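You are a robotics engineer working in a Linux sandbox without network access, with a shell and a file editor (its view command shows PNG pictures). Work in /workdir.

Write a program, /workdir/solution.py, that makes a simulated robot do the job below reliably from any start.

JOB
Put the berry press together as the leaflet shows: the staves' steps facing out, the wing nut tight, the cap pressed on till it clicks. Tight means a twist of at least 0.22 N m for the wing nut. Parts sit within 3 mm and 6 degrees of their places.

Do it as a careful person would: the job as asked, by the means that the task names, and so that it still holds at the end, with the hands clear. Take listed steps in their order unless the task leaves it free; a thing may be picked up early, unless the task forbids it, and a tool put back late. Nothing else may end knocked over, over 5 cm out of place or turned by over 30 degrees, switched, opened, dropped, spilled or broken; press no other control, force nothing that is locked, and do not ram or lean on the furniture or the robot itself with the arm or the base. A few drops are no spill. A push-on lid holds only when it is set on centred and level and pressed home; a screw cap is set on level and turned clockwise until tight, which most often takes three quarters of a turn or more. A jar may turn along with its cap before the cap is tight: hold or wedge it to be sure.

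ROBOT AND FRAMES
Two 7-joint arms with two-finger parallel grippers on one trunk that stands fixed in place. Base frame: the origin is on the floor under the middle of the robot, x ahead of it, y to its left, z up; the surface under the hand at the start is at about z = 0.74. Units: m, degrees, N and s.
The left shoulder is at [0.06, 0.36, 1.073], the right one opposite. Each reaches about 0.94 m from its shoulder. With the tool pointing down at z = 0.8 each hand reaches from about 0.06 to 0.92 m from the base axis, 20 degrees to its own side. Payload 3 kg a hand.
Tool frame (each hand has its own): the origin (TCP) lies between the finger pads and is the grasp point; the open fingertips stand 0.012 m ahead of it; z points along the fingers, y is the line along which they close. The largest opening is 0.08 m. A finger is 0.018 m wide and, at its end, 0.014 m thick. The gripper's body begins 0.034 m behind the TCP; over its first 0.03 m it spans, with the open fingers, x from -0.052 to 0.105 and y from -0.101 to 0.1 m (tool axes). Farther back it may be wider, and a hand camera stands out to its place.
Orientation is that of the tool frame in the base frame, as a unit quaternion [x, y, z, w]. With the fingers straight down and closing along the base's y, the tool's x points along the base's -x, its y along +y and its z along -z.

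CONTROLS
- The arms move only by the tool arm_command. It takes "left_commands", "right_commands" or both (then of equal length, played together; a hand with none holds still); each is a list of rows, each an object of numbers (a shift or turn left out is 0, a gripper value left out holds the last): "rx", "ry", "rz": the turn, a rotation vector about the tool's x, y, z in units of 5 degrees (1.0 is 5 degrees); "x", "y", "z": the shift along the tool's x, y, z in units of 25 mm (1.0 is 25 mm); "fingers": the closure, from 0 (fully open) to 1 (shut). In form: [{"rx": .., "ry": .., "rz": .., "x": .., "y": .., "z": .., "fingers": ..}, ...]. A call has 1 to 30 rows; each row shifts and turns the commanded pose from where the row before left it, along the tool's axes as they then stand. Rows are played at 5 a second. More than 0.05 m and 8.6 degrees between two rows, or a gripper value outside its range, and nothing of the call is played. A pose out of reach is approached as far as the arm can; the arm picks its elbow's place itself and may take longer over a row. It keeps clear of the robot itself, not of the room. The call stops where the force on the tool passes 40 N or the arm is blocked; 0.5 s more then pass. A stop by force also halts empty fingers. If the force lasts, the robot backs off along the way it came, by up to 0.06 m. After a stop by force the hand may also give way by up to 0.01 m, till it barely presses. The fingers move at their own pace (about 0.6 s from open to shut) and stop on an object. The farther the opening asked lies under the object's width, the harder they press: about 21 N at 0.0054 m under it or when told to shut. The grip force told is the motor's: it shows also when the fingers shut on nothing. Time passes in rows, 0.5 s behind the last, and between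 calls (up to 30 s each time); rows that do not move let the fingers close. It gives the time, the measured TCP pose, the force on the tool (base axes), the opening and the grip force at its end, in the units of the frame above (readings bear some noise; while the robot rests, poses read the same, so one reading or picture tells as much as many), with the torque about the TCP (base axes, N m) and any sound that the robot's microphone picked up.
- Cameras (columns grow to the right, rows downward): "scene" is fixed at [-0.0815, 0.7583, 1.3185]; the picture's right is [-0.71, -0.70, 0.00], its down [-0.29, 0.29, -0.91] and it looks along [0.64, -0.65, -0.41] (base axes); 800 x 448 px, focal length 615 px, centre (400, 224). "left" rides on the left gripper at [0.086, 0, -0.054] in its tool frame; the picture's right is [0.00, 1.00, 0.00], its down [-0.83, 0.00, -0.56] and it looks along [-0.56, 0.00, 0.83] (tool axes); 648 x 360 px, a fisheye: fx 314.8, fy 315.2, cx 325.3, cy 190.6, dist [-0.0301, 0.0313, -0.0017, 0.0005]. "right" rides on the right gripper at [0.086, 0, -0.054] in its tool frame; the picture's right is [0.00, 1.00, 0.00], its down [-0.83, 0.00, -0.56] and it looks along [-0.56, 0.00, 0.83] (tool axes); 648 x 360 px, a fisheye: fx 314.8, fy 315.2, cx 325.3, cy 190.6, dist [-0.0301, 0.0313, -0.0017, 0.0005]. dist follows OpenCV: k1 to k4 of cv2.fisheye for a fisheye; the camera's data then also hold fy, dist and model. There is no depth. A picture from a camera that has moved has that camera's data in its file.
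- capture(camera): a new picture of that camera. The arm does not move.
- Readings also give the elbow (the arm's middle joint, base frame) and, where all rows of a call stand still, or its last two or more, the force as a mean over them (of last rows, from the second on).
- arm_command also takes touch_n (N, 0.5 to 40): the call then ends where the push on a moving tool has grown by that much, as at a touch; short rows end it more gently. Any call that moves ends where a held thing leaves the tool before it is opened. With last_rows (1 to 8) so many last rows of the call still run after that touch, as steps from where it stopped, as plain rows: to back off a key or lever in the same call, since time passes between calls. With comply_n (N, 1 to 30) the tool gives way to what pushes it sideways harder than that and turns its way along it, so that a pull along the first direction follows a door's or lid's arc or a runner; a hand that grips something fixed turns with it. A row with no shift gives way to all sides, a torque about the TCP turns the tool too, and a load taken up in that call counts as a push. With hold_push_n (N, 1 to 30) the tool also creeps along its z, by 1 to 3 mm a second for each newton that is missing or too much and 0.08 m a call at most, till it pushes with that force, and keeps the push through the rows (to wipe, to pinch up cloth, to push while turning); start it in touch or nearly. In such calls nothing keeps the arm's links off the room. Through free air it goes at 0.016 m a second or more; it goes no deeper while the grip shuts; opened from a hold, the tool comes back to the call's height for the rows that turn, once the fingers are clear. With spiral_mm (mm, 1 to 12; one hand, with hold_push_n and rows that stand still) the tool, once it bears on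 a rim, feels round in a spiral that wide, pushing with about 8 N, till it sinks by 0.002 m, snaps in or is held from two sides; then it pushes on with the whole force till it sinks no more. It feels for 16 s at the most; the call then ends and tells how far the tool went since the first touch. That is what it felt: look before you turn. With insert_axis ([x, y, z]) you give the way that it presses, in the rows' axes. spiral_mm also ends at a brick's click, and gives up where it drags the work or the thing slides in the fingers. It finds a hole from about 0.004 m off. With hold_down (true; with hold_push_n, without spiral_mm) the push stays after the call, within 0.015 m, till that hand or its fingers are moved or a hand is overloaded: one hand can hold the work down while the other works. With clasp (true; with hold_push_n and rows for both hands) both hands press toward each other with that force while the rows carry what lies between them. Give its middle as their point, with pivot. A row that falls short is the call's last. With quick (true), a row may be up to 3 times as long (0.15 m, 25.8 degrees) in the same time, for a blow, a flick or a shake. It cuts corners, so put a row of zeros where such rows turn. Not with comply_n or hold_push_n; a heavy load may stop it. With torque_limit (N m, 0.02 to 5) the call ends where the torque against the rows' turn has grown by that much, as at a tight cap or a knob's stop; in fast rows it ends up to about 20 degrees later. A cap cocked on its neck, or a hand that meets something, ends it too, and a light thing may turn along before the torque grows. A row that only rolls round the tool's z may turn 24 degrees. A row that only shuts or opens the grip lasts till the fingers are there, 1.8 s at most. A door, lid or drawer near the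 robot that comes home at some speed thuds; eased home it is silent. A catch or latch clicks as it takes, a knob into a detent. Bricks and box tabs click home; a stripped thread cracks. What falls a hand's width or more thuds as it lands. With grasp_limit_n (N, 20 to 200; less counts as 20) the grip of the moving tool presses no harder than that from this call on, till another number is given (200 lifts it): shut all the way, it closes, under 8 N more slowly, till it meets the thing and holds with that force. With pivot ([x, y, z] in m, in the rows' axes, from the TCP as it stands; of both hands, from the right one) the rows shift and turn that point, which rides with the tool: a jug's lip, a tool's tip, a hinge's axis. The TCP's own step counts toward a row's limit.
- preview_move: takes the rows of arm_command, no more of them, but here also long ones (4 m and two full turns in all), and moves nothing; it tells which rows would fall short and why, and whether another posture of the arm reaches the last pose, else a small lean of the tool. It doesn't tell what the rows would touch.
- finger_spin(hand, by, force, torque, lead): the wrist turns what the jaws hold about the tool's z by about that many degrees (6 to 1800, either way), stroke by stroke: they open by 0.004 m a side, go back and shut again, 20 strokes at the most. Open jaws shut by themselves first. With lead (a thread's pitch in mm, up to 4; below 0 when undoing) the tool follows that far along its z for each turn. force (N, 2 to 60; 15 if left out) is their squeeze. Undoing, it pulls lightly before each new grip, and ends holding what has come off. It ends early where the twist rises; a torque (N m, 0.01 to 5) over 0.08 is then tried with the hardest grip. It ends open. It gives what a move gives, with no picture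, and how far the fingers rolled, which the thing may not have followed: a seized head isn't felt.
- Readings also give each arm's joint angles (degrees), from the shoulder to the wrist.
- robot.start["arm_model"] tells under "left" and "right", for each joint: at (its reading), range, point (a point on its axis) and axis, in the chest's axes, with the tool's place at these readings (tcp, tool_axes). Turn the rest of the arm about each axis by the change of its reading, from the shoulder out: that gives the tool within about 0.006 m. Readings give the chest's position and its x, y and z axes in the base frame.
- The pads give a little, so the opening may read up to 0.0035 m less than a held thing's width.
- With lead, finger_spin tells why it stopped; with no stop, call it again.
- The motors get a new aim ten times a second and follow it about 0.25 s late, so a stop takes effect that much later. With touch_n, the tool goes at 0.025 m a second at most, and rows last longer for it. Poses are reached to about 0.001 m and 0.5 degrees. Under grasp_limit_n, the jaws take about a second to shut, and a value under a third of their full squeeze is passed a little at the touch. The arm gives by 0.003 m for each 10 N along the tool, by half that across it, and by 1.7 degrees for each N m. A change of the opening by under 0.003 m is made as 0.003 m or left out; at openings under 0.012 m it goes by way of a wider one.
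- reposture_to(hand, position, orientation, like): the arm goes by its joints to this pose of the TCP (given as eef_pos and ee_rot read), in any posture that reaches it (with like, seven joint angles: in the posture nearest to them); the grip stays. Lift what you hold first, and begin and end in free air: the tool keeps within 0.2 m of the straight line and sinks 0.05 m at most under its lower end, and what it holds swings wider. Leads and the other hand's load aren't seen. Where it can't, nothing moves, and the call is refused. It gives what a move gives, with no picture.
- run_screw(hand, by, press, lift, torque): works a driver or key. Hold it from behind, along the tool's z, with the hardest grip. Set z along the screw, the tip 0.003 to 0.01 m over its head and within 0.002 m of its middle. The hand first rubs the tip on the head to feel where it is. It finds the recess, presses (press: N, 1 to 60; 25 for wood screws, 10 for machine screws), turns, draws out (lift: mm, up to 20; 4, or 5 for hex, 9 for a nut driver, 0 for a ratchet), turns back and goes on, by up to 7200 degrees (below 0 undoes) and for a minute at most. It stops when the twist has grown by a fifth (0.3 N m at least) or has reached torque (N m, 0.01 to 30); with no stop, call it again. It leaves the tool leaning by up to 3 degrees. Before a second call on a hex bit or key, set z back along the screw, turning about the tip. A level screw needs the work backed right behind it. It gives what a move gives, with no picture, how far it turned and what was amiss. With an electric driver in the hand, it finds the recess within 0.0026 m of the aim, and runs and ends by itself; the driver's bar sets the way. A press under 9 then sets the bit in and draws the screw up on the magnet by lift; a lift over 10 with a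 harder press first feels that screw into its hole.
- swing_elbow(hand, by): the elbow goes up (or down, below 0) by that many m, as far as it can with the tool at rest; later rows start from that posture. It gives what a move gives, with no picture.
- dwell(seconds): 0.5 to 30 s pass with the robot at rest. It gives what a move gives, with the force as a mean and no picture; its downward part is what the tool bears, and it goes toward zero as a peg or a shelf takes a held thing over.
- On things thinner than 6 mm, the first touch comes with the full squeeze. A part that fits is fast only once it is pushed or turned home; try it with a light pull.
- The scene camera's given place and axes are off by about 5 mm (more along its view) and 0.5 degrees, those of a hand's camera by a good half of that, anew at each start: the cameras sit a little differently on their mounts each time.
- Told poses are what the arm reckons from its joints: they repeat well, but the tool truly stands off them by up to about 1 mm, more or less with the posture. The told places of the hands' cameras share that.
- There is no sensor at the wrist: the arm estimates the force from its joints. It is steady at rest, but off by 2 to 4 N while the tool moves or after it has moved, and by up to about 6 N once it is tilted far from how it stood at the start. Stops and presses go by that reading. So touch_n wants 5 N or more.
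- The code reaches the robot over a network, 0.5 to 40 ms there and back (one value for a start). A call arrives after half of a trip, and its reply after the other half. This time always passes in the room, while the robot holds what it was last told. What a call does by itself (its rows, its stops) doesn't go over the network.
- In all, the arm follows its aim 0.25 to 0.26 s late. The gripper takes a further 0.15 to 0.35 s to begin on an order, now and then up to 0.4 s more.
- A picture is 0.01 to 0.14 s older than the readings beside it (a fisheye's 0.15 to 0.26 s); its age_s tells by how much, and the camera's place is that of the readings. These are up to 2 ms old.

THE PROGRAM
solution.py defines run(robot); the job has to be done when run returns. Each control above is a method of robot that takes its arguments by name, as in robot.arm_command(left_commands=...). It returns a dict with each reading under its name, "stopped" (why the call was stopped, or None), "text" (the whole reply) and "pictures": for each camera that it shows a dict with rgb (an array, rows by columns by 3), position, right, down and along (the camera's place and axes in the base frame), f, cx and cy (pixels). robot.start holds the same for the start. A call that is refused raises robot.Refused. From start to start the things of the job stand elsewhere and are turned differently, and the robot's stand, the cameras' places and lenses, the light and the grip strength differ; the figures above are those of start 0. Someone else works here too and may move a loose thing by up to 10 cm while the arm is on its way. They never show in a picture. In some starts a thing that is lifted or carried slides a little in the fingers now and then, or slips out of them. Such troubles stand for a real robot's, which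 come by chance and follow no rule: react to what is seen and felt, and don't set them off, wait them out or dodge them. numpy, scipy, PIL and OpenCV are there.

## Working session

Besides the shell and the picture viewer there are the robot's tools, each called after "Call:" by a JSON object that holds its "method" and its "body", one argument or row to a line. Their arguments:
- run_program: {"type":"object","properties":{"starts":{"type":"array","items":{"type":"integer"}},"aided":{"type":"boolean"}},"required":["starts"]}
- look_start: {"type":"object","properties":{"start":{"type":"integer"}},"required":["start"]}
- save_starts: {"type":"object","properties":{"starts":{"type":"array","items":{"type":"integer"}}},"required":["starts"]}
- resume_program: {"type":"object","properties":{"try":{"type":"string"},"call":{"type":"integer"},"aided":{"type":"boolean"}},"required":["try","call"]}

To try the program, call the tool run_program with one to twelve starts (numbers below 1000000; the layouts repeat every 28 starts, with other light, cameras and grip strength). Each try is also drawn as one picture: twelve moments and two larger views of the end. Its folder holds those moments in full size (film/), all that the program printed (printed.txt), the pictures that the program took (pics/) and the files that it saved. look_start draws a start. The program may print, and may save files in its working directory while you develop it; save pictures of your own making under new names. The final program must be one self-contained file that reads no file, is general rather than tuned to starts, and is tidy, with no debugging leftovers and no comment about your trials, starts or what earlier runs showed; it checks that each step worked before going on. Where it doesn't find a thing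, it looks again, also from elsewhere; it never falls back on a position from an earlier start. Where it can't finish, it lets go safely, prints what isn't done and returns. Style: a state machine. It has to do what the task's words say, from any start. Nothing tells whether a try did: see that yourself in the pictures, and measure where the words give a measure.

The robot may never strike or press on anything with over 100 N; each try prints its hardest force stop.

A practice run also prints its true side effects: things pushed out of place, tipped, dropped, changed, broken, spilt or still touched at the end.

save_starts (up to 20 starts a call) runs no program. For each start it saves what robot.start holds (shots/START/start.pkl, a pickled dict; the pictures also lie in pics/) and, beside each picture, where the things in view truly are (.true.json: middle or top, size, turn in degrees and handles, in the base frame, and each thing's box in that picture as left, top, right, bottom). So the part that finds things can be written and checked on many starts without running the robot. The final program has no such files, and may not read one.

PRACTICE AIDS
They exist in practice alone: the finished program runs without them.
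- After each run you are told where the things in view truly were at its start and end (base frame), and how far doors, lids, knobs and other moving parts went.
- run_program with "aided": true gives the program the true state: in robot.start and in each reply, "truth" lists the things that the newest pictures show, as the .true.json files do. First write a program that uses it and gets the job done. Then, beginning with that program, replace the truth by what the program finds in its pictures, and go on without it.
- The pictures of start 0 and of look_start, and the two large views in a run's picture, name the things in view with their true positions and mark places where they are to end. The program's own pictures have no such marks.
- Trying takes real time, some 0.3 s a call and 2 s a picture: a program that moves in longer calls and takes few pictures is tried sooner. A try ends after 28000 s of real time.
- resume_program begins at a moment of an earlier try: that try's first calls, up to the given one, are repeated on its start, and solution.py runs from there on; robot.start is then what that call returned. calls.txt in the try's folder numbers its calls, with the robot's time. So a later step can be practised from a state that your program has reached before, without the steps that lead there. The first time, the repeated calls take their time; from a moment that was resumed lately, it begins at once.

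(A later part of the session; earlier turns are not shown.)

Call:
{"method": "run_program", "body": {
  "starts": [30,32,34,36,38,40,42,44,49,50,52,55],
  "aided": true
}}

```text
start 30: the program ran to its end; ended at 57 s after 40 calls; force stops 0; side effects: none; picture: runs/022_start30/film.png
truly, at the start (base frame, m): socket ring middle [0.563, -0.075, 0.752], turned -88.0 degrees; oak stave middle [0.537, 0.293, 0.787], turned -55.0 degrees; oak stave middle [0.462, 0.288, 0.787], turned -126.0 degrees; oak stave middle [0.678, 0.314, 0.787], turned -64.0 degrees; oak stave middle [0.854, 0.307, 0.787], turned 111.0 degrees; oak stave middle [0.806, 0.532, 0.787], turned 145.0 degrees; oak stave middle [0.814, 0.204, 0.787], turned -137.0 degrees; oak stave middle [0.564, 0.198, 0.787], turned -106.0 degrees; oak stave middle [0.843, 0.143, 0.787], turned -165.0 degrees; top hoop middle [0.749, -0.11, 0.749], turned -61.0 degrees; pressing plate middle [0.563, 0.073, 0.766], turned 67.0 degrees; spacer block middle [0.599, 0.554, 0.752], turned 41.0 degrees; spacer block middle [0.883, 0.476, 0.752], turned 126.0 degrees; thrust washer middle [0.677, -0.357, 0.744], turned 153.0 degrees; wing nut middle [0.605, -0.367, 0.75], turned -63.0 degrees; spindle cap middle [0.631, -0.297, 0.749], turned 87.0 degrees
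truly, at the end (base frame, m): socket ring middle [0.563, -0.075, 0.752], turned -88.0 degrees; oak stave middle [0.537, 0.293, 0.787], turned -55.0 degrees; oak stave middle [0.462, 0.288, 0.787], turned -126.0 degrees; oak stave middle [0.678, 0.314, 0.787], turned -64.0 degrees; oak stave middle [0.854, 0.307, 0.787], turned 111.0 degrees; oak stave middle [0.806, 0.532, 0.787], turned 145.0 degrees; oak stave middle [0.814, 0.204, 0.787], turned -137.0 degrees; oak stave middle [0.564, 0.198, 0.787], turned -106.0 degrees; oak stave middle [0.843, 0.143, 0.787], turned -165.0 degrees; top hoop middle [0.749, -0.11, 0.749], turned -61.0 degrees; pressing plate middle [0.563, 0.073, 0.766], turned 67.0 degrees; spacer block middle [0.599, 0.554, 0.752], turned 41.0 degrees; spacer block middle [0.883, 0.476, 0.752], turned 126.0 degrees; thrust washer middle [0.677, -0.357, 0.744], turned 153.0 degrees; wing nut middle [0.605, -0.367, 0.75], turned -63.0 degrees; spindle cap middle [0.631, -0.297, 0.749], turned 87.0 degrees
real 76.25334763526917

start 32: the program ran to its end; ended at 58 s after 40 calls; force stops 0; side effects: none; picture: runs/022_start32/film.png
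truly, at the start (base frame, m): socket ring middle [0.589, -0.239, 0.752], turned -82.0 degrees; oak stave middle [0.415, 0.127, 0.787], turned 61.0 degrees; oak stave middle [0.685, 0.115, 0.787], turned -8.0 degrees; oak stave middle [0.834, 0.247, 0.787], turned -126.0 degrees; oak stave middle [0.792, 0.058, 0.787], turned -159.0 degrees; oak stave middle [0.746, 0.103, 0.787], turned -157.0 degrees; oak stave middle [0.832, -0.018, 0.787], turned 161.0 degrees; oak stave middle [0.907, 0.353, 0.787], turned 37.0 degrees; oak stave middle [0.414, 0.268, 0.787], turned -163.0 degrees; top hoop middle [0.905, -0.383, 0.749], turned 27.0 degrees; pressing plate middle [0.586, 0.224, 0.766], turned -20.0 degrees; spacer block middle [0.828, 0.167, 0.752], turned -1.0 degrees; spacer block middle [0.618, 0.387, 0.752], turned 159.0 degrees; thrust washer middle [0.56, -0.085, 0.744], turned -150.0 degrees; wing nut middle [0.448, -0.308, 0.75], turned 127.0 degrees; spindle cap middle [0.702, -0.444, 0.749], turned 74.0 degrees
truly, at the end (base frame, m): socket ring middle [0.589, -0.239, 0.752], turned -82.0 degrees; oak stave middle [0.415, 0.127, 0.787], turned 61.0 degrees; oak stave middle [0.685, 0.115, 0.787], turned -8.0 degrees; oak stave middle [0.834, 0.247, 0.787], turned -126.0 degrees; oak stave middle [0.792, 0.058, 0.787], turned -159.0 degrees; oak stave middle [0.746, 0.103, 0.787], turned -157.0 degrees; oak stave middle [0.832, -0.018, 0.787], turned 161.0 degrees; oak stave middle [0.907, 0.353, 0.787], turned 37.0 degrees; oak stave middle [0.414, 0.268, 0.787], turned -163.0 degrees; top hoop middle [0.905, -0.383, 0.749], turned 27.0 degrees; pressing plate middle [0.586, 0.224, 0.766], turned -20.0 degrees; spacer block middle [0.828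, 0.167, 0.752], turned -1.0 degrees; spacer block middle [0.618, 0.387, 0.752], turned 159.0 degrees; thrust washer middle [0.56, -0.085, 0.744], turned -150.0 degrees; wing nut middle [0.448, -0.308, 0.75], turned 127.0 degrees; spindle cap middle [0.702, -0.444, 0.749], turned 74.0 degrees
real 76.14162874221802

start 34: the program ran to its end; ended at 58 s after 40 calls; force stops 0; side effects: none; picture: runs/022_start34/film.png
truly, at the start (base frame, m): socket ring middle [0.634, -0.22, 0.752], turned -97.0 degrees; oak stave middle [0.528, 0.018, 0.787], turned 159.0 degrees; oak stave middle [0.785, -0.006, 0.787], turned 111.0 degrees; oak stave middle [0.777, 0.088, 0.787], turned -144.0 degrees; oak stave middle [0.833, 0.268, 0.787], turned 66.0 degrees; oak stave middle [0.499, 0.331, 0.787], turned -67.0 degrees; oak stave middle [0.74, 0.381, 0.787], turned -167.0 degrees; oak stave middle [0.62, 0.391, 0.787], turned 56.0 degrees; oak stave middle [0.522, -0.157, 0.787], turned -70.0 degrees; top hoop middle [0.85, -0.385, 0.749], turned 81.0 degrees; pressing plate middle [0.537, 0.143, 0.766], turned -104.0 degrees; spacer block middle [0.643, 0.124, 0.752], turned -104.0 degrees; spacer block middle [0.923, 0.274, 0.752], turned -38.0 degrees; thrust washer middle [0.629, -0.365, 0.744], turned -2.0 degrees; wing nut middle [0.486, -0.297, 0.75], turned -53.0 degrees; spindle cap middle [0.658, -0.475, 0.749], turned -32.0 degrees
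truly, at the end (base frame, m): socket ring middle [0.634, -0.22, 0.752], turned -97.0 degrees; oak stave middle [0.528, 0.018, 0.787], turned 159.0 degrees; oak stave middle [0.785, -0.006, 0.787], turned 111.0 degrees; oak stave middle [0.777, 0.088, 0.787], turned -144.0 degrees; oak stave middle [0.833, 0.268, 0.787], turned 66.0 degrees; oak stave middle [0.499, 0.331, 0.787], turned -67.0 degrees; oak stave middle [0.74, 0.381, 0.787], turned -167.0 degrees; oak stave middle [0.62, 0.391, 0.787], turned 56.0 degrees; oak stave middle [0.522, -0.157, 0.787], turned -70.0 degrees; top hoop middle [0.85, -0.385, 0.749], turned 81.0 degrees; pressing plate middle [0.537, 0.143, 0.766], turned -104.0 degrees; spacer block middle [0.643, 0.124, 0.752], turned -104.0 degrees; spacer block middle [0.923, 0.274, 0.752], turned -38.0 degrees; thrust washer middle [0.629, -0.365, 0.744], turned -2.0 degrees; wing nut middle [0.486, -0.297, 0.75], turned -53.0 degrees; spindle cap middle [0.658, -0.475, 0.749], turned -32.0 degrees
real 72.11914372444153

start 36: the program ran to its end; ended at 58 s after 40 calls; force stops 0; side effects: none; picture: runs/022_start36/film.png
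truly, at the start (base frame, m): socket ring middle [0.492, -0.224, 0.752], turned 84.0 degrees; oak stave middle [0.632, 0.062, 0.787], turned 99.0 degrees; oak stave middle [0.658, 0.337, 0.787], turned 175.0 degrees; oak stave middle [0.514, 0.003, 0.787], turned 134.0 degrees; oak stave middle [0.482, 0.064, 0.787], turned 177.0 degrees; oak stave middle [0.837, 0.059, 0.787], turned -155.0 degrees; oak stave middle [0.633, 0.115, 0.787], turned -173.0 degrees; oak stave middle [0.913, 0.257, 0.787], turned 55.0 degrees; oak stave middle [0.632, 0.406, 0.787], turned 141.0 degrees; top hoop middle [0.718, -0.301, 0.749], turned -119.0 degrees; pressing plate middle [0.505, 0.315, 0.766], turned 83.0 degrees; spacer block middle [0.83, 0.134, 0.752], turned -26.0 degrees; spacer block middle [0.611, 0.249, 0.752], turned 111.0 degrees; thrust washer middle [0.819, -0.092, 0.744], turned 32.0 degrees; wing nut middle [0.752, -0.462, 0.75], turned 102.0 degrees; spindle cap middle [0.453, -0.386, 0.749], turned 100.0 degrees
truly, at the end (base frame, m): socket ring middle [0.492, -0.224, 0.752], turned 84.0 degrees; oak stave middle [0.632, 0.062, 0.787], turned 99.0 degrees; oak stave middle [0.658, 0.337, 0.787], turned 175.0 degrees; oak stave middle [0.514, 0.003, 0.787], turned 134.0 degrees; oak stave middle [0.482, 0.064, 0.787], turned 177.0 degrees; oak stave middle [0.837, 0.059, 0.787], turned -155.0 degrees; oak stave middle [0.633, 0.115, 0.787], turned -173.0 degrees; oak stave middle [0.913, 0.257, 0.787], turned 55.0 degrees; oak stave middle [0.632, 0.406, 0.787], turned 141.0 degrees; top hoop middle [0.718, -0.301, 0.749], turned -119.0 degrees; pressing plate middle [0.505, 0.315, 0.766], turned 83.0 degrees; spacer block middle [0.83, 0.134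, 0.752], turned -26.0 degrees; spacer block middle [0.611, 0.249, 0.752], turned 111.0 degrees; thrust washer middle [0.819, -0.092, 0.744], turned 32.0 degrees; wing nut middle [0.752, -0.462, 0.75], turned 102.0 degrees; spindle cap middle [0.453, -0.386, 0.749], turned 100.0 degrees
real 73.9142758846283

start 38: the program ran to its end; ended at 59 s after 40 calls; force stops 0; side effects: none; picture: runs/022_start38/film.png
truly, at the start (base frame, m): socket ring middle [0.439, -0.005, 0.752], turned -116.0 degrees; oak stave middle [0.623, 0.165, 0.787], turned 123.0 degrees; oak stave middle [0.807, 0.283, 0.787], turned 10.0 degrees; oak stave middle [0.637, 0.477, 0.787], turned -23.0 degrees; oak stave middle [0.559, 0.087, 0.787], turned -106.0 degrees; oak stave middle [0.889, 0.392, 0.787], turned 164.0 degrees; oak stave middle [0.808, 0.122, 0.787], turned -132.0 degrees; oak stave middle [0.762, -0.054, 0.787], turned -13.0 degrees; oak stave middle [0.831, 0.002, 0.787], turned -115.0 degrees; top hoop middle [0.828, -0.255, 0.749], turned -11.0 degrees; pressing plate middle [0.603, 0.341, 0.766], turned -5.0 degrees; spacer block middle [0.412, 0.288, 0.752], turned -72.0 degrees; spacer block middle [0.743, 0.485, 0.752], turned 33.0 degrees; thrust washer middle [0.571, -0.3, 0.744], turned -121.0 degrees; wing nut middle [0.489, -0.266, 0.75], turned -76.0 degrees; spindle cap middle [0.425, -0.376, 0.749], turned -54.0 degrees
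truly, at the end (base frame, m): socket ring middle [0.439, -0.005, 0.752], turned -116.0 degrees; oak stave middle [0.623, 0.165, 0.787], turned 123.0 degrees; oak stave middle [0.807, 0.283, 0.787], turned 10.0 degrees; oak stave middle [0.637, 0.477, 0.787], turned -23.0 degrees; oak stave middle [0.559, 0.087, 0.787], turned -106.0 degrees; oak stave middle [0.889, 0.392, 0.787], turned 164.0 degrees; oak stave middle [0.808, 0.122, 0.787], turned -132.0 degrees; oak stave middle [0.762, -0.054, 0.787], turned -13.0 degrees; oak stave middle [0.831, 0.002, 0.787], turned -115.0 degrees; top hoop middle [0.828, -0.255, 0.749], turned -11.0 degrees; pressing plate middle [0.603, 0.341, 0.766], turned -5.0 degrees; spacer block middle [0.412, 0.288, 0.752], turned -72.0 degrees; spacer block middle [0.743, 0.485, 0.752], turned 33.0 degrees; thrust washer middle [0.571, -0.3, 0.744], turned -121.0 degrees; wing nut middle [0.489, -0.266, 0.75], turned -76.0 degrees; spindle cap middle [0.425, -0.376, 0.749], turned -54.0 degrees
real 77.11764717102051

start 40: the program ran to its end; ended at 59 s after 40 calls; force stops 0; side effects: none; picture: runs/022_start40/film.png
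truly, at the start (base frame, m): socket ring middle [0.634, -0.147, 0.752], turned -2.0 degrees; oak stave middle [0.826, 0.117, 0.745], turned 1.0 degrees; oak stave middle [0.733, 0.143, 0.787], turned -141.0 degrees; oak stave middle [0.472, 0.088, 0.787], turned -5.0 degrees; oak stave middle [0.774, -0.087, 0.787], turned -172.0 degrees; oak stave middle [0.563, 0.337, 0.787], turned 86.0 degrees; oak stave middle [0.416, 0.225, 0.787], turned 61.0 degrees; oak stave middle [0.536, 0.02, 0.787], turned 95.0 degrees; oak stave middle [0.826, 0.358, 0.787], turned -154.0 degrees; top hoop middle [0.909, -0.319, 0.749], turned -154.0 degrees; pressing plate middle [0.584, 0.168, 0.766], turned 30.0 degrees; spacer block middle [0.901, 0.387, 0.752], turned 42.0 degrees; spacer block middle [0.563, 0.402, 0.752], turned 56.0 degrees; thrust washer middle [0.472, -0.269, 0.744], turned 144.0 degrees; wing nut middle [0.409, -0.026, 0.75], turned -178.0 degrees; spindle cap middle [0.585, -0.281, 0.749], turned -39.0 degrees
truly, at the end (base frame, m): socket ring middle [0.634, -0.147, 0.752], turned -2.0 degrees; oak stave middle [0.826, 0.117, 0.745], turned 1.0 degrees; oak stave middle [0.733, 0.143, 0.787], turned -141.0 degrees; oak stave middle [0.472, 0.088, 0.787], turned -5.0 degrees; oak stave middle [0.774, -0.087, 0.787], turned -172.0 degrees; oak stave middle [0.563, 0.337, 0.787], turned 86.0 degrees; oak stave middle [0.416, 0.225, 0.787], turned 61.0 degrees; oak stave middle [0.536, 0.02, 0.787], turned 95.0 degrees; oak stave middle [0.826, 0.358, 0.787], turned -154.0 degrees; top hoop middle [0.909, -0.319, 0.749], turned -154.0 degrees; pressing plate middle [0.584, 0.168, 0.766], turned 30.0 degrees; spacer block middle [0.901, 0.387, 0.752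], turned 42.0 degrees; spacer block middle [0.563, 0.402, 0.752], turned 56.0 degrees; thrust washer middle [0.472, -0.269, 0.744], turned 144.0 degrees; wing nut middle [0.409, -0.026, 0.75], turned -178.0 degrees; spindle cap middle [0.585, -0.281, 0.749], turned -39.0 degrees
real 77.53298854827881

start 42: the program ran to its end; ended at 56 s after 40 calls; force stops 0; side effects: none; picture: runs/022_start42/film.png
truly, at the start (base frame, m): socket ring middle [0.552, -0.203, 0.752], turned -144.0 degrees; oak stave middle [0.712, 0.463, 0.787], turned -3.0 degrees; oak stave middle [0.892, 0.282, 0.787], turned 176.0 degrees; oak stave middle [0.783, 0.403, 0.787], turned 49.0 degrees; oak stave middle [0.532, -0.057, 0.787], turned -4.0 degrees; oak stave middle [0.793, 0.038, 0.787], turned 65.0 degrees; oak stave middle [0.907, 0.349, 0.787], turned 74.0 degrees; oak stave middle [0.857, -0.102, 0.787], turned -56.0 degrees; oak stave middle [0.69, -0.184, 0.787], turned 12.0 degrees; top hoop middle [0.834, -0.351, 0.749], turned -172.0 degrees; pressing plate middle [0.525, 0.27, 0.766], turned -124.0 degrees; spacer block middle [0.635, 0.194, 0.752], turned 19.0 degrees; spacer block middle [0.654, 0.325, 0.752], turned 22.0 degrees; thrust washer middle [0.705, -0.517, 0.744], turned -75.0 degrees; wing nut middle [0.671, -0.432, 0.75], turned 27.0 degrees; spindle cap middle [0.643, -0.352, 0.749], turned -82.0 degrees
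truly, at the end (base frame, m): socket ring middle [0.552, -0.203, 0.752], turned -144.0 degrees; oak stave middle [0.712, 0.463, 0.787], turned -3.0 degrees; oak stave middle [0.892, 0.282, 0.787], turned 176.0 degrees; oak stave middle [0.783, 0.403, 0.787], turned 49.0 degrees; oak stave middle [0.532, -0.057, 0.787], turned -4.0 degrees; oak stave middle [0.793, 0.038, 0.787], turned 65.0 degrees; oak stave middle [0.907, 0.349, 0.787], turned 74.0 degrees; oak stave middle [0.857, -0.102, 0.787], turned -56.0 degrees; oak stave middle [0.69, -0.184, 0.787], turned 12.0 degrees; top hoop middle [0.834, -0.351, 0.749], turned -172.0 degrees; pressing plate middle [0.525, 0.27, 0.766], turned -124.0 degrees; spacer block middle [0.635, 0.194, 0.752], turned 19.0 degrees; spacer block middle [0.654, 0.325, 0.752], turned 22.0 degrees; thrust washer middle [0.705, -0.517, 0.744], turned -75.0 degrees; wing nut middle [0.671, -0.432, 0.75], turned 27.0 degrees; spindle cap middle [0.643, -0.352, 0.749], turned -82.0 degrees
real 73.65457105636597

start 44: the program ran to its end; ended at 57 s after 40 calls; force stops 0; side effects: none; picture: runs/022_start44/film.png
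truly, at the start (base frame, m): socket ring middle [0.44, -0.28, 0.752], turned 22.0 degrees; oak stave middle [0.873, 0.231, 0.787], turned 146.0 degrees; oak stave middle [0.386, 0.137, 0.787], turned 15.0 degrees; oak stave middle [0.619, 0.268, 0.787], turned -111.0 degrees; oak stave middle [0.555, 0.077, 0.787], turned 164.0 degrees; oak stave middle [0.833, 0.087, 0.787], turned -98.0 degrees; oak stave middle [0.642, 0.065, 0.787], turned -3.0 degrees; oak stave middle [0.765, -0.013, 0.787], turned 120.0 degrees; oak stave middle [0.847, -0.098, 0.787], turned -13.0 degrees; top hoop middle [0.758, -0.324, 0.749], turned -17.0 degrees; pressing plate middle [0.517, -0.031, 0.766], turned 36.0 degrees; spacer block middle [0.676, 0.386, 0.752], turned -112.0 degrees; spacer block middle [0.611, 0.167, 0.752], turned 90.0 degrees; thrust washer middle [0.462, -0.407, 0.744], turned 124.0 degrees; wing nut middle [0.629, -0.597, 0.75], turned -16.0 degrees; spindle cap middle [0.785, -0.481, 0.749], turned -153.0 degrees
truly, at the end (base frame, m): socket ring middle [0.44, -0.28, 0.752], turned 22.0 degrees; oak stave middle [0.873, 0.231, 0.787], turned 146.0 degrees; oak stave middle [0.386, 0.137, 0.787], turned 15.0 degrees; oak stave middle [0.619, 0.268, 0.787], turned -111.0 degrees; oak stave middle [0.555, 0.077, 0.787], turned 164.0 degrees; oak stave middle [0.833, 0.087, 0.787], turned -98.0 degrees; oak stave middle [0.642, 0.065, 0.787], turned -3.0 degrees; oak stave middle [0.765, -0.013, 0.787], turned 120.0 degrees; oak stave middle [0.847, -0.098, 0.787], turned -13.0 degrees; top hoop middle [0.758, -0.324, 0.749], turned -17.0 degrees; pressing plate middle [0.517, -0.031, 0.766], turned 36.0 degrees; spacer block middle [0.676, 0.386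, 0.752], turned -112.0 degrees; spacer block middle [0.611, 0.167, 0.752], turned 90.0 degrees; thrust washer middle [0.462, -0.407, 0.744], turned 124.0 degrees; wing nut middle [0.629, -0.597, 0.75], turned -16.0 degrees; spindle cap middle [0.785, -0.481, 0.749], turned -153.0 degrees
real 74.84018611907959

start 49: the program ran to its end; ended at 60 s after 40 calls; force stops 0; side effects: none; picture: runs/022_start49/film.png
truly, at the start (base frame, m): socket ring middle [0.647, -0.46, 0.752], turned -62.0 degrees; oak stave middle [0.563, 0.355, 0.787], turned 95.0 degrees; oak stave middle [0.843, 0.278, 0.787], turned -81.0 degrees; oak stave middle [0.813, 0.083, 0.787], turned 42.0 degrees; oak stave middle [0.949, 0.337, 0.787], turned 179.0 degrees; oak stave middle [0.738, 0.129, 0.787], turned 92.0 degrees; oak stave middle [0.827, 0.161, 0.787], turned 17.0 degrees; oak stave middle [0.42, 0.161, 0.787], turned 15.0 degrees; oak stave middle [0.477, 0.058, 0.787], turned -1.0 degrees; top hoop middle [0.662, -0.158, 0.749], turned 16.0 degrees; pressing plate middle [0.599, 0.162, 0.766], turned 80.0 degrees; spacer block middle [0.605, 0.301, 0.752], turned 96.0 degrees; spacer block middle [0.498, 0.484, 0.752], turned -11.0 degrees; thrust washer middle [0.691, -0.305, 0.744], turned 67.0 degrees; wing nut middle [0.524, -0.292, 0.75], turned 32.0 degrees; spindle cap middle [0.511, -0.109, 0.749], turned -102.0 degrees
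truly, at the end (base frame, m): socket ring middle [0.647, -0.46, 0.752], turned -62.0 degrees; oak stave middle [0.563, 0.355, 0.787], turned 95.0 degrees; oak stave middle [0.843, 0.278, 0.787], turned -81.0 degrees; oak stave middle [0.813, 0.083, 0.787], turned 42.0 degrees; oak stave middle [0.949, 0.337, 0.787], turned 179.0 degrees; oak stave middle [0.738, 0.129, 0.787], turned 92.0 degrees; oak stave middle [0.827, 0.161, 0.787], turned 17.0 degrees; oak stave middle [0.42, 0.161, 0.787], turned 15.0 degrees; oak stave middle [0.477, 0.058, 0.787], turned -1.0 degrees; top hoop middle [0.662, -0.158, 0.749], turned 16.0 degrees; pressing plate middle [0.599, 0.162, 0.766], turned 80.0 degrees; spacer block middle [0.605, 0.301, 0.752], turned 96.0 degrees; spacer block middle [0.498, 0.484, 0.752], turned -11.0 degrees; thrust washer middle [0.691, -0.305, 0.744], turned 67.0 degrees; wing nut middle [0.524, -0.292, 0.75], turned 32.0 degrees; spindle cap middle [0.511, -0.109, 0.749], turned -102.0 degrees
real 80.07402491569519

start 50: the program ran to its end; ended at 59 s after 40 calls; force stops 0; side effects: none; picture: runs/022_start50/film.png
truly, at the start (base frame, m): socket ring middle [0.446, -0.179, 0.752], turned -114.0 degrees; oak stave middle [0.459, 0.162, 0.787], turned -89.0 degrees; oak stave middle [0.814, -0.033, 0.787], turned -172.0 degrees; oak stave middle [0.481, 0.202, 0.787], turned -136.0 degrees; oak stave middle [0.826, 0.066, 0.787], turned -33.0 degrees; oak stave middle [0.82, 0.122, 0.787], turned -98.0 degrees; oak stave middle [0.497, 0.353, 0.787], turned -175.0 degrees; oak stave middle [0.766, 0.42, 0.787], turned 12.0 degrees; oak stave middle [0.59, 0.356, 0.787], turned 53.0 degrees; top hoop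 middle [0.889, -0.323, 0.749], turned 169.0 degrees; pressing plate middle [0.59, 0.202, 0.766], turned 111.0 degrees; spacer block middle [0.877, 0.349, 0.752], turned -155.0 degrees; spacer block middle [0.583, 0.474, 0.752], turned -142.0 degrees; thrust washer middle [0.534, -0.328, 0.744], turned -167.0 degrees; wing nut middle [0.685, -0.248, 0.75], turned 175.0 degrees; spindle cap middle [0.663, -0.352, 0.749], turned 7.0 degrees
truly, at the end (base frame, m): socket ring middle [0.446, -0.179, 0.752], turned -114.0 degrees; oak stave middle [0.459, 0.162, 0.787], turned -89.0 degrees; oak stave middle [0.814, -0.033, 0.787], turned -172.0 degrees; oak stave middle [0.481, 0.202, 0.787], turned -136.0 degrees; oak stave middle [0.826, 0.066, 0.787], turned -33.0 degrees; oak stave middle [0.82, 0.122, 0.787], turned -98.0 degrees; oak stave middle [0.497, 0.353, 0.787], turned -175.0 degrees; oak stave middle [0.766, 0.42, 0.787], turned 12.0 degrees; oak stave middle [0.59, 0.356, 0.787], turned 53.0 degrees; top hoop middle [0.889, -0.323, 0.749], turned 169.0 degrees; pressing plate middle [0.59, 0.202, 0.766], turned 111.0 degrees; spacer block middle [0.877, 0.349, 0.752], turned -155.0 degrees; spacer block middle [0.583, 0.474, 0.752], turned -142.0 degrees; thrust washer middle [0.534, -0.328, 0.744], turned -167.0 degrees; wing nut middle [0.685, -0.248, 0.75], turned 175.0 degrees; spindle cap middle [0.663, -0.352, 0.749], turned 7.0 degrees
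real 79.9704794883728

start 52: the program ran to its end; ended at 58 s after 40 calls; force stops 0; side effects: none; picture: runs/022_start52/film.png
truly, at the start (base frame, m): socket ring middle [0.463, -0.31, 0.752], turned 111.0 degrees; oak stave middle [0.646, 0.289, 0.787], turned 176.0 degrees; oak stave middle [0.643, 0.435, 0.787], turned -17.0 degrees; oak stave middle [0.832, 0.253, 0.787], turned 121.0 degrees; oak stave middle [0.399, 0.03, 0.787], turned -154.0 degrees; oak stave middle [0.643, 0.062, 0.787], turned 115.0 degrees; oak stave middle [0.82, 0.02, 0.787], turned -17.0 degrees; oak stave middle [0.813, -0.114, 0.787], turned 86.0 degrees; oak stave middle [0.566, 0.116, 0.787], turned -129.0 degrees; top hoop middle [0.716, -0.334, 0.749], turned 101.0 degrees; pressing plate middle [0.531, -0.048, 0.766], turned 76.0 degrees; spacer block middle [0.702, 0.403, 0.752], turned 17.0 degrees; spacer block middle [0.642, 0.205, 0.752], turned -19.0 degrees; thrust washer middle [0.796, -0.182, 0.744], turned -14.0 degrees; wing nut middle [0.54, -0.513, 0.75], turned -131.0 degrees; spindle cap middle [0.647, -0.492, 0.749], turned 174.0 degrees
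truly, at the end (base frame, m): socket ring middle [0.463, -0.31, 0.752], turned 111.0 degrees; oak stave middle [0.646, 0.289, 0.787], turned 176.0 degrees; oak stave middle [0.643, 0.435, 0.787], turned -17.0 degrees; oak stave middle [0.832, 0.253, 0.787], turned 121.0 degrees; oak stave middle [0.399, 0.03, 0.787], turned -154.0 degrees; oak stave middle [0.643, 0.062, 0.787], turned 115.0 degrees; oak stave middle [0.82, 0.02, 0.787], turned -17.0 degrees; oak stave middle [0.813, -0.114, 0.787], turned 86.0 degrees; oak stave middle [0.566, 0.116, 0.787], turned -129.0 degrees; top hoop middle [0.716, -0.334, 0.749], turned 101.0 degrees; pressing plate middle [0.531, -0.048, 0.766], turned 76.0 degrees; spacer block middle [0.702, 0.403, 0.752], turned 17.0 degrees; spacer block middle [0.642, 0.205, 0.752], turned -19.0 degrees; thrust washer middle [0.796, -0.182, 0.744], turned -14.0 degrees; wing nut middle [0.54, -0.513, 0.75], turned -131.0 degrees; spindle cap middle [0.647, -0.492, 0.749], turned 174.0 degrees
real 77.65512132644653

start 55: the program ran to its end; ended at 58 s after 40 calls; force stops 0; side effects: none; picture: runs/022_start55/film.png
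truly, at the start (base frame, m): socket ring middle [0.496, -0.178, 0.752], turned -139.0 degrees; oak stave middle [0.794, 0.044, 0.787], turned 129.0 degrees; oak stave middle [0.626, 0.161, 0.787], turned 107.0 degrees; oak stave middle [0.49, -0.058, 0.757], turned 99.0 degrees; oak stave middle [0.488, 0.01, 0.787], turned 68.0 degrees; oak stave middle [0.744, 0.084, 0.787], turned -103.0 degrees; oak stave middle [0.557, 0.088, 0.787], turned -58.0 degrees; oak stave middle [0.57, 0.381, 0.787], turned -92.0 degrees; oak stave middle [0.619, 0.294, 0.787], turned 155.0 degrees; top hoop middle [0.819, -0.366, 0.749], turned -132.0 degrees; pressing plate middle [0.447, 0.126, 0.766], turned 16.0 degrees; spacer block middle [0.85, 0.249, 0.752], turned -131.0 degrees; spacer block middle [0.699, 0.396, 0.752], turned 29.0 degrees; thrust washer middle [0.669, -0.563, 0.744], turned -57.0 degrees; wing nut middle [0.604, -0.462, 0.75], turned -134.0 degrees; spindle cap middle [0.644, -0.294, 0.749], turned -179.0 degrees
truly, at the end (base frame, m): socket ring middle [0.496, -0.178, 0.752], turned -139.0 degrees; oak stave middle [0.794, 0.044, 0.787], turned 129.0 degrees; oak stave middle [0.626, 0.161, 0.787], turned 107.0 degrees; oak stave middle [0.49, -0.058, 0.757], turned 99.0 degrees; oak stave middle [0.488, 0.01, 0.787], turned 68.0 degrees; oak stave middle [0.744, 0.084, 0.787], turned -103.0 degrees; oak stave middle [0.557, 0.088, 0.787], turned -58.0 degrees; oak stave middle [0.57, 0.381, 0.787], turned -92.0 degrees; oak stave middle [0.619, 0.294, 0.787], turned 155.0 degrees; top hoop middle [0.819, -0.366, 0.749], turned -132.0 degrees; pressing plate middle [0.447, 0.126, 0.766], turned 16.0 degrees; spacer block middle [0.85, 0.249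, 0.752], turned -131.0 degrees; spacer block middle [0.699, 0.396, 0.752], turned 29.0 degrees; thrust washer middle [0.669, -0.563, 0.744], turned -57.0 degrees; wing nut middle [0.604, -0.462, 0.75], turned -134.0 degrees; spindle cap middle [0.644, -0.294, 0.749], turned -179.0 degrees
real 71.51770424842834
```

```bash
cd /workdir; ls; ls src runs | head -80; cat src/a_head.py src/b_shape.py src/c_chain.py
```

```text
__pycache__
camlib.py
ex.py
ex2.py
g1.py
g2.py
geo.py
m5.pkl
m5b.pkl
m5c.pkl
mont.py
nut_exp.py
pics
runs
shots
solution.py
src
start0
t1.py
t2.py
tl.py
runs:
003_start12
004_start0
005_start0
006_start0
007_start0
008_start0
009_start0
010_start0
011_start0
012_start0
013_start0
014_start0
015_start0
016_start0
017_start0
018_start0
019_start0
020_start0
021_start28
021_start29
022_start30
022_start32
022_start34
022_start36
022_start38
022_start40
022_start42
022_start44
022_start49
022_start50
022_start52
022_start55

src:
a_head.py
b_shape.py
c_chain.py
"""Puts the berry press together as its leaflet shows.

The hand cameras are calibrated on the press's base, and every part is found by fitting its shape to the pictures.
A state machine takes the parts in the leaflet's order: find, pick, carry, fit, check.
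"""
import itertools
import re

import cv2
import numpy as np
from scipy import ndimage
from scipy.spatial.transform import Rotation

MM = 0.001
TABLE_Z = 0.74
UP = np.array([0.0, 0.0, 1.0])


# ---------------------------------------------------------------- poses (4 x 4 matrices)

def turn(axis, degrees):
    return Rotation.from_euler(axis, degrees, degrees=True).as_matrix()


def pose(position=(0, 0, 0), axes=None):
    matrix = np.eye(4)
    matrix[:3, 3] = position
    if axes is not None:
        matrix[:3, :3] = axes
    return matrix


def flat_pose(x, y, z, yaw=0.0):
    return pose((x, y, z), turn("z", yaw))


def twist(six):
    """The pose for a shift (m) and a rotation vector (rad)."""
    return pose(six[:3], Rotation.from_rotvec(six[3:]).as_matrix())


def inverse(matrix):
    axes = matrix[:3, :3].T
    return pose(-axes @ matrix[:3, 3], axes)


def apply(matrix, points):
    return np.asarray(points, float) @ matrix[:3, :3].T + matrix[:3, 3]


def shifted(matrix, shift):
    return pose(matrix[:3, 3] + shift, matrix[:3, :3])


def yaw_of(matrix):
    return float(np.degrees(np.arctan2(matrix[1, 0], matrix[0, 0])))


def tilt_of(matrix):
    return float(np.degrees(np.arccos(np.clip(matrix[2, 2], -1, 1))))


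def angle_between(a, b):
    return float(np.degrees(np.arccos(np.clip((np.trace(a[:3, :3].T @ b[:3, :3]) - 1) / 2, -1, 1))))


def wrap(degrees, period=360.0):
    return (degrees + period / 2) % period - period / 2


def norm(vectors):
    return np.linalg.norm(vectors, axis=-1)


def unit(vectors):
    return vectors / (norm(vectors)[..., None] + 1e-12)


# ---------------------------------------------------------------- shapes (built in mm, kept in m)

def lathe(profile, sides=24):
    """The faces of a solid of revolution. The profile (apothem, z) runs counter-clockwise; a flat side faces +x."""
    angles = (np.arange(sides) + 0.5) * 2 * np.pi / sides
    stretch = 1 / np.cos(np.pi / sides) if sides <= 8 else 2 / (1 + np.cos(np.pi / sides))
    rim = np.stack([np.cos(angles), np.sin(angles), 0 * angles], 1) * stretch
    rings = [rim * r + UP * z for r, z in profile]
    faces = []
    for (r0, _), (r1, _), low, high in zip(profile, profile[1:] + profile[:1], rings, rings[1:] + rings[:1]):
        if r0 and r1:
            faces += [np.array([low[k - 1], low[k], high[k], high[k - 1]]) for k in range(sides)]
        elif r0 or r1:
            faces.append(low if r0 else high[::-1])
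    return faces


def prism(outline, y0, y1):
    """The faces of an outline (x, z; counter-clockwise, star-shaped from its first corner) drawn out along y."""
    front, back = (np.array([(x, y, z) for x, z in outline], float) for y in (y0, y1))
    sides = [np.array([front[k], front[k - 1], back[k - 1], back[k]]) for k in range(len(outline))]
    return sides + [front, back[::-1]]


def box(x0, x1, y0, y1, z0, z1):
    return prism([(x0, z0), (x1, z0), (x1, z1), (x0, z1)], y0, y1)


def turned(faces, *yaws):
    return [face @ turn("z", yaw).T for yaw in yaws for face in faces]


class Shape:
    """A solid as flat faces, with its edges and the two face normals at each."""

    def __init__(self, faces):
        faces = [face * MM for face in faces]
        self.triangles = np.array([(f[0], f[k], f[k + 1]) for f in faces for k in range(1, len(f) - 1)])
        self.corners = np.unique(np.round(np.concatenate(faces), 6), axis=0)
        open_edges, ends, normals = {}, [], []
        for face in faces:
            normal = np.cross(face, np.roll(face, -1, 0)).sum(0)
            normal = normal / norm(normal)
            keys = [tuple(np.round(corner, 7)) for corner in face]
            for k in range(len(face)):
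                other = open_edges.pop((keys[k], keys[k - 1]), None)
                if other is None:
                    open_edges[keys[k - 1], keys[k]] = normal
                elif normal @ other < 0.9999:
                    ends.append((face[k - 1], face[k]))
                    normals.append((normal, other))
        self.ends, self.normals = np.array(ends), np.array(normals)
        self.sharp = (self.normals[:, 0] * self.normals[:, 1]).sum(1) < 0.8
        self.middle = (self.corners.min(0) + self.corners.max(0)) / 2
        self.radius = norm(self.corners - self.middle).max()

    def hit(self, origin, rays):
        """How far along each ray (in its own lengths) this solid is met; inf where it isn't."""
        reach = np.full(len(rays), np.inf)
        to_middle = self.middle - origin
        near = np.flatnonzero(norm(np.cross(unit(rays), to_middle)) < self.radius)
        if len(near):
            a, b, c = (self.triangles - origin).transpose(1, 0, 2)
            volume = (a * np.cross(b, c)).sum(1)
            a, b, c, volume = (v[volume < 0] for v in (a, b, c, volume))
            u, v, w = (rays[near] @ np.cross(p, q).T for p, q in ((a, b), (b, c), (c, a)))
            inside = (u <= 0) & (v <= 0) & (w <= 0)
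            reach[near] = np.where(inside, volume / np.minimum(u + v + w, -1e-30), np.inf).min(1, initial=np.inf)
        return reach


def first_hit(solids, origin, rays):
    """The nearest hit of each ray among solids, given as (shape, pose)."""
    reach = np.full(len(rays), np.inf)
    for shape, where in solids:
        reach = np.minimum(reach, shape.hit(apply(inverse(where), origin), rays @ where[:3, :3]))
    return reach



# ---------------------------------------------------------------- arm kinematics

DOWN = np.diag([-1.0, 1.0, -1.0])


def tool_axes(yaw, lean=0.0):
    """Fingers down, the camera on the side away from the yaw's direction. A lean above 0 raises the camera."""
    return turn("z", yaw) @ turn("y", lean) @ DOWN


def path_between(start, end, winding=0, count=None, step=0.045, degrees=8.0):
    """Poses on the straight way to the end; winding adds whole turns about the vertical."""
    change = end[:3, :3] @ start[:3, :3].T
    spin = np.degrees(np.arctan2(change[1, 0] - change[0, 1], change[0, 0] + change[1, 1])) + 360 * winding
    rest = Rotation.from_matrix(turn("z", -spin) @ change).as_rotvec()
    if count is None:
        angle = np.hypot(spin, np.degrees(norm(rest)))
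        count = int(np.ceil(max(1, norm(end[:3, 3] - start[:3, 3]) / step, angle / degrees)))
    share = np.arange(1, count + 1)[:, None] / count
    poses = np.tile(np.eye(4), (count, 1, 1))
    poses[:, :3, 3] = start[:3, 3] + share * (end[:3, 3] - start[:3, 3])
    poses[:, :3, :3] = turn("z", share * spin) @ Rotation.from_rotvec(share * rest).as_matrix() @ start[:3, :3]
    return poses


class Chain:
    """One arm's joints. All methods take whole batches of postures (degrees)."""

    def __init__(self, model, chest):
        self.at, self.limits = np.array(model["at"]), np.array(model["range"])
        self.points = apply(chest, model["point"])
        self.axes = unit(np.array(model["axis"])) @ chest[:3, :3].T
        self.tool = chest @ pose(model["tcp"], Rotation.from_matrix(np.transpose(model["tool_axes"])).as_matrix())
        self.skews = np.cross(np.eye(3), self.axes[:, None])
        self.shoulder = self.points[0]

    def forward(self, joints):
        """The tool's poses, and each joint's point and axis."""
        angles = np.radians(joints - self.at)[:, :, None, None]
        turns = np.eye(3) + np.sin(angles) * self.skews + (1 - np.cos(angles)) * (self.skews @ self.skews)
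        carried = np.tile(np.eye(4), (len(joints), 1, 1))
        points, axes = np.empty((2, len(joints), 7, 3))
        for k in range(7):
            rotation = carried[:, :3, :3]
            points[:, k], axes[:, k] = rotation @ self.points[k] + carried[:, :3, 3], rotation @ self.axes[k]
            carried[:, :3, :3] = rotation @ turns[:, k]
            carried[:, :3, 3] = points[:, k] - carried[:, :3, :3] @ self.points[k]
        return carried @ self.tool, points, axes

    def step(self, joints, targets, pull=None):
        """The least change of the joints toward the targets, which is how the arm itself follows its aim."""
        tools, points, axes = self.forward(joints)
        jacobian = np.concatenate([np.cross(axes, tools[:, None, :3, 3] - points), 0.3 * axes], 2)
        turning = Rotation.from_matrix(targets[:, :3, :3] @ tools[:, :3, :3].transpose(0, 2, 1)).as_rotvec()
        error = np.concatenate([targets[:, :3, 3] - tools[:, :3, 3], 0.3 * turning], 1)
        solver = jacobian @ np.linalg.inv(jacobian.transpose(0, 2, 1) @ jacobian + 1e-5 * np.eye(6))
        change = np.degrees((solver @ error[:, :, None])[:, :, 0])
        if pull is not None:
            change += pull - (solver @ jacobian.transpose(0, 2, 1) @ pull[:, :, None])[:, :, 0]
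        change *= np.minimum(1, 20 / (abs(change).max(1, keepdims=True) + 1e-9))
        return joints + change, norm(error)

    def follow(self, joints, paths):
        """The postures along each path, and by how much each misses its pose."""
        postures, misses = [], []
        for targets in paths.transpose(1, 0, 2, 3):
            for _ in range(3):
                joints, miss = self.step(joints, targets)
            postures.append(joints)
            misses.append(miss)
        return np.stack(postures, 1), np.stack(misses, 1)
```

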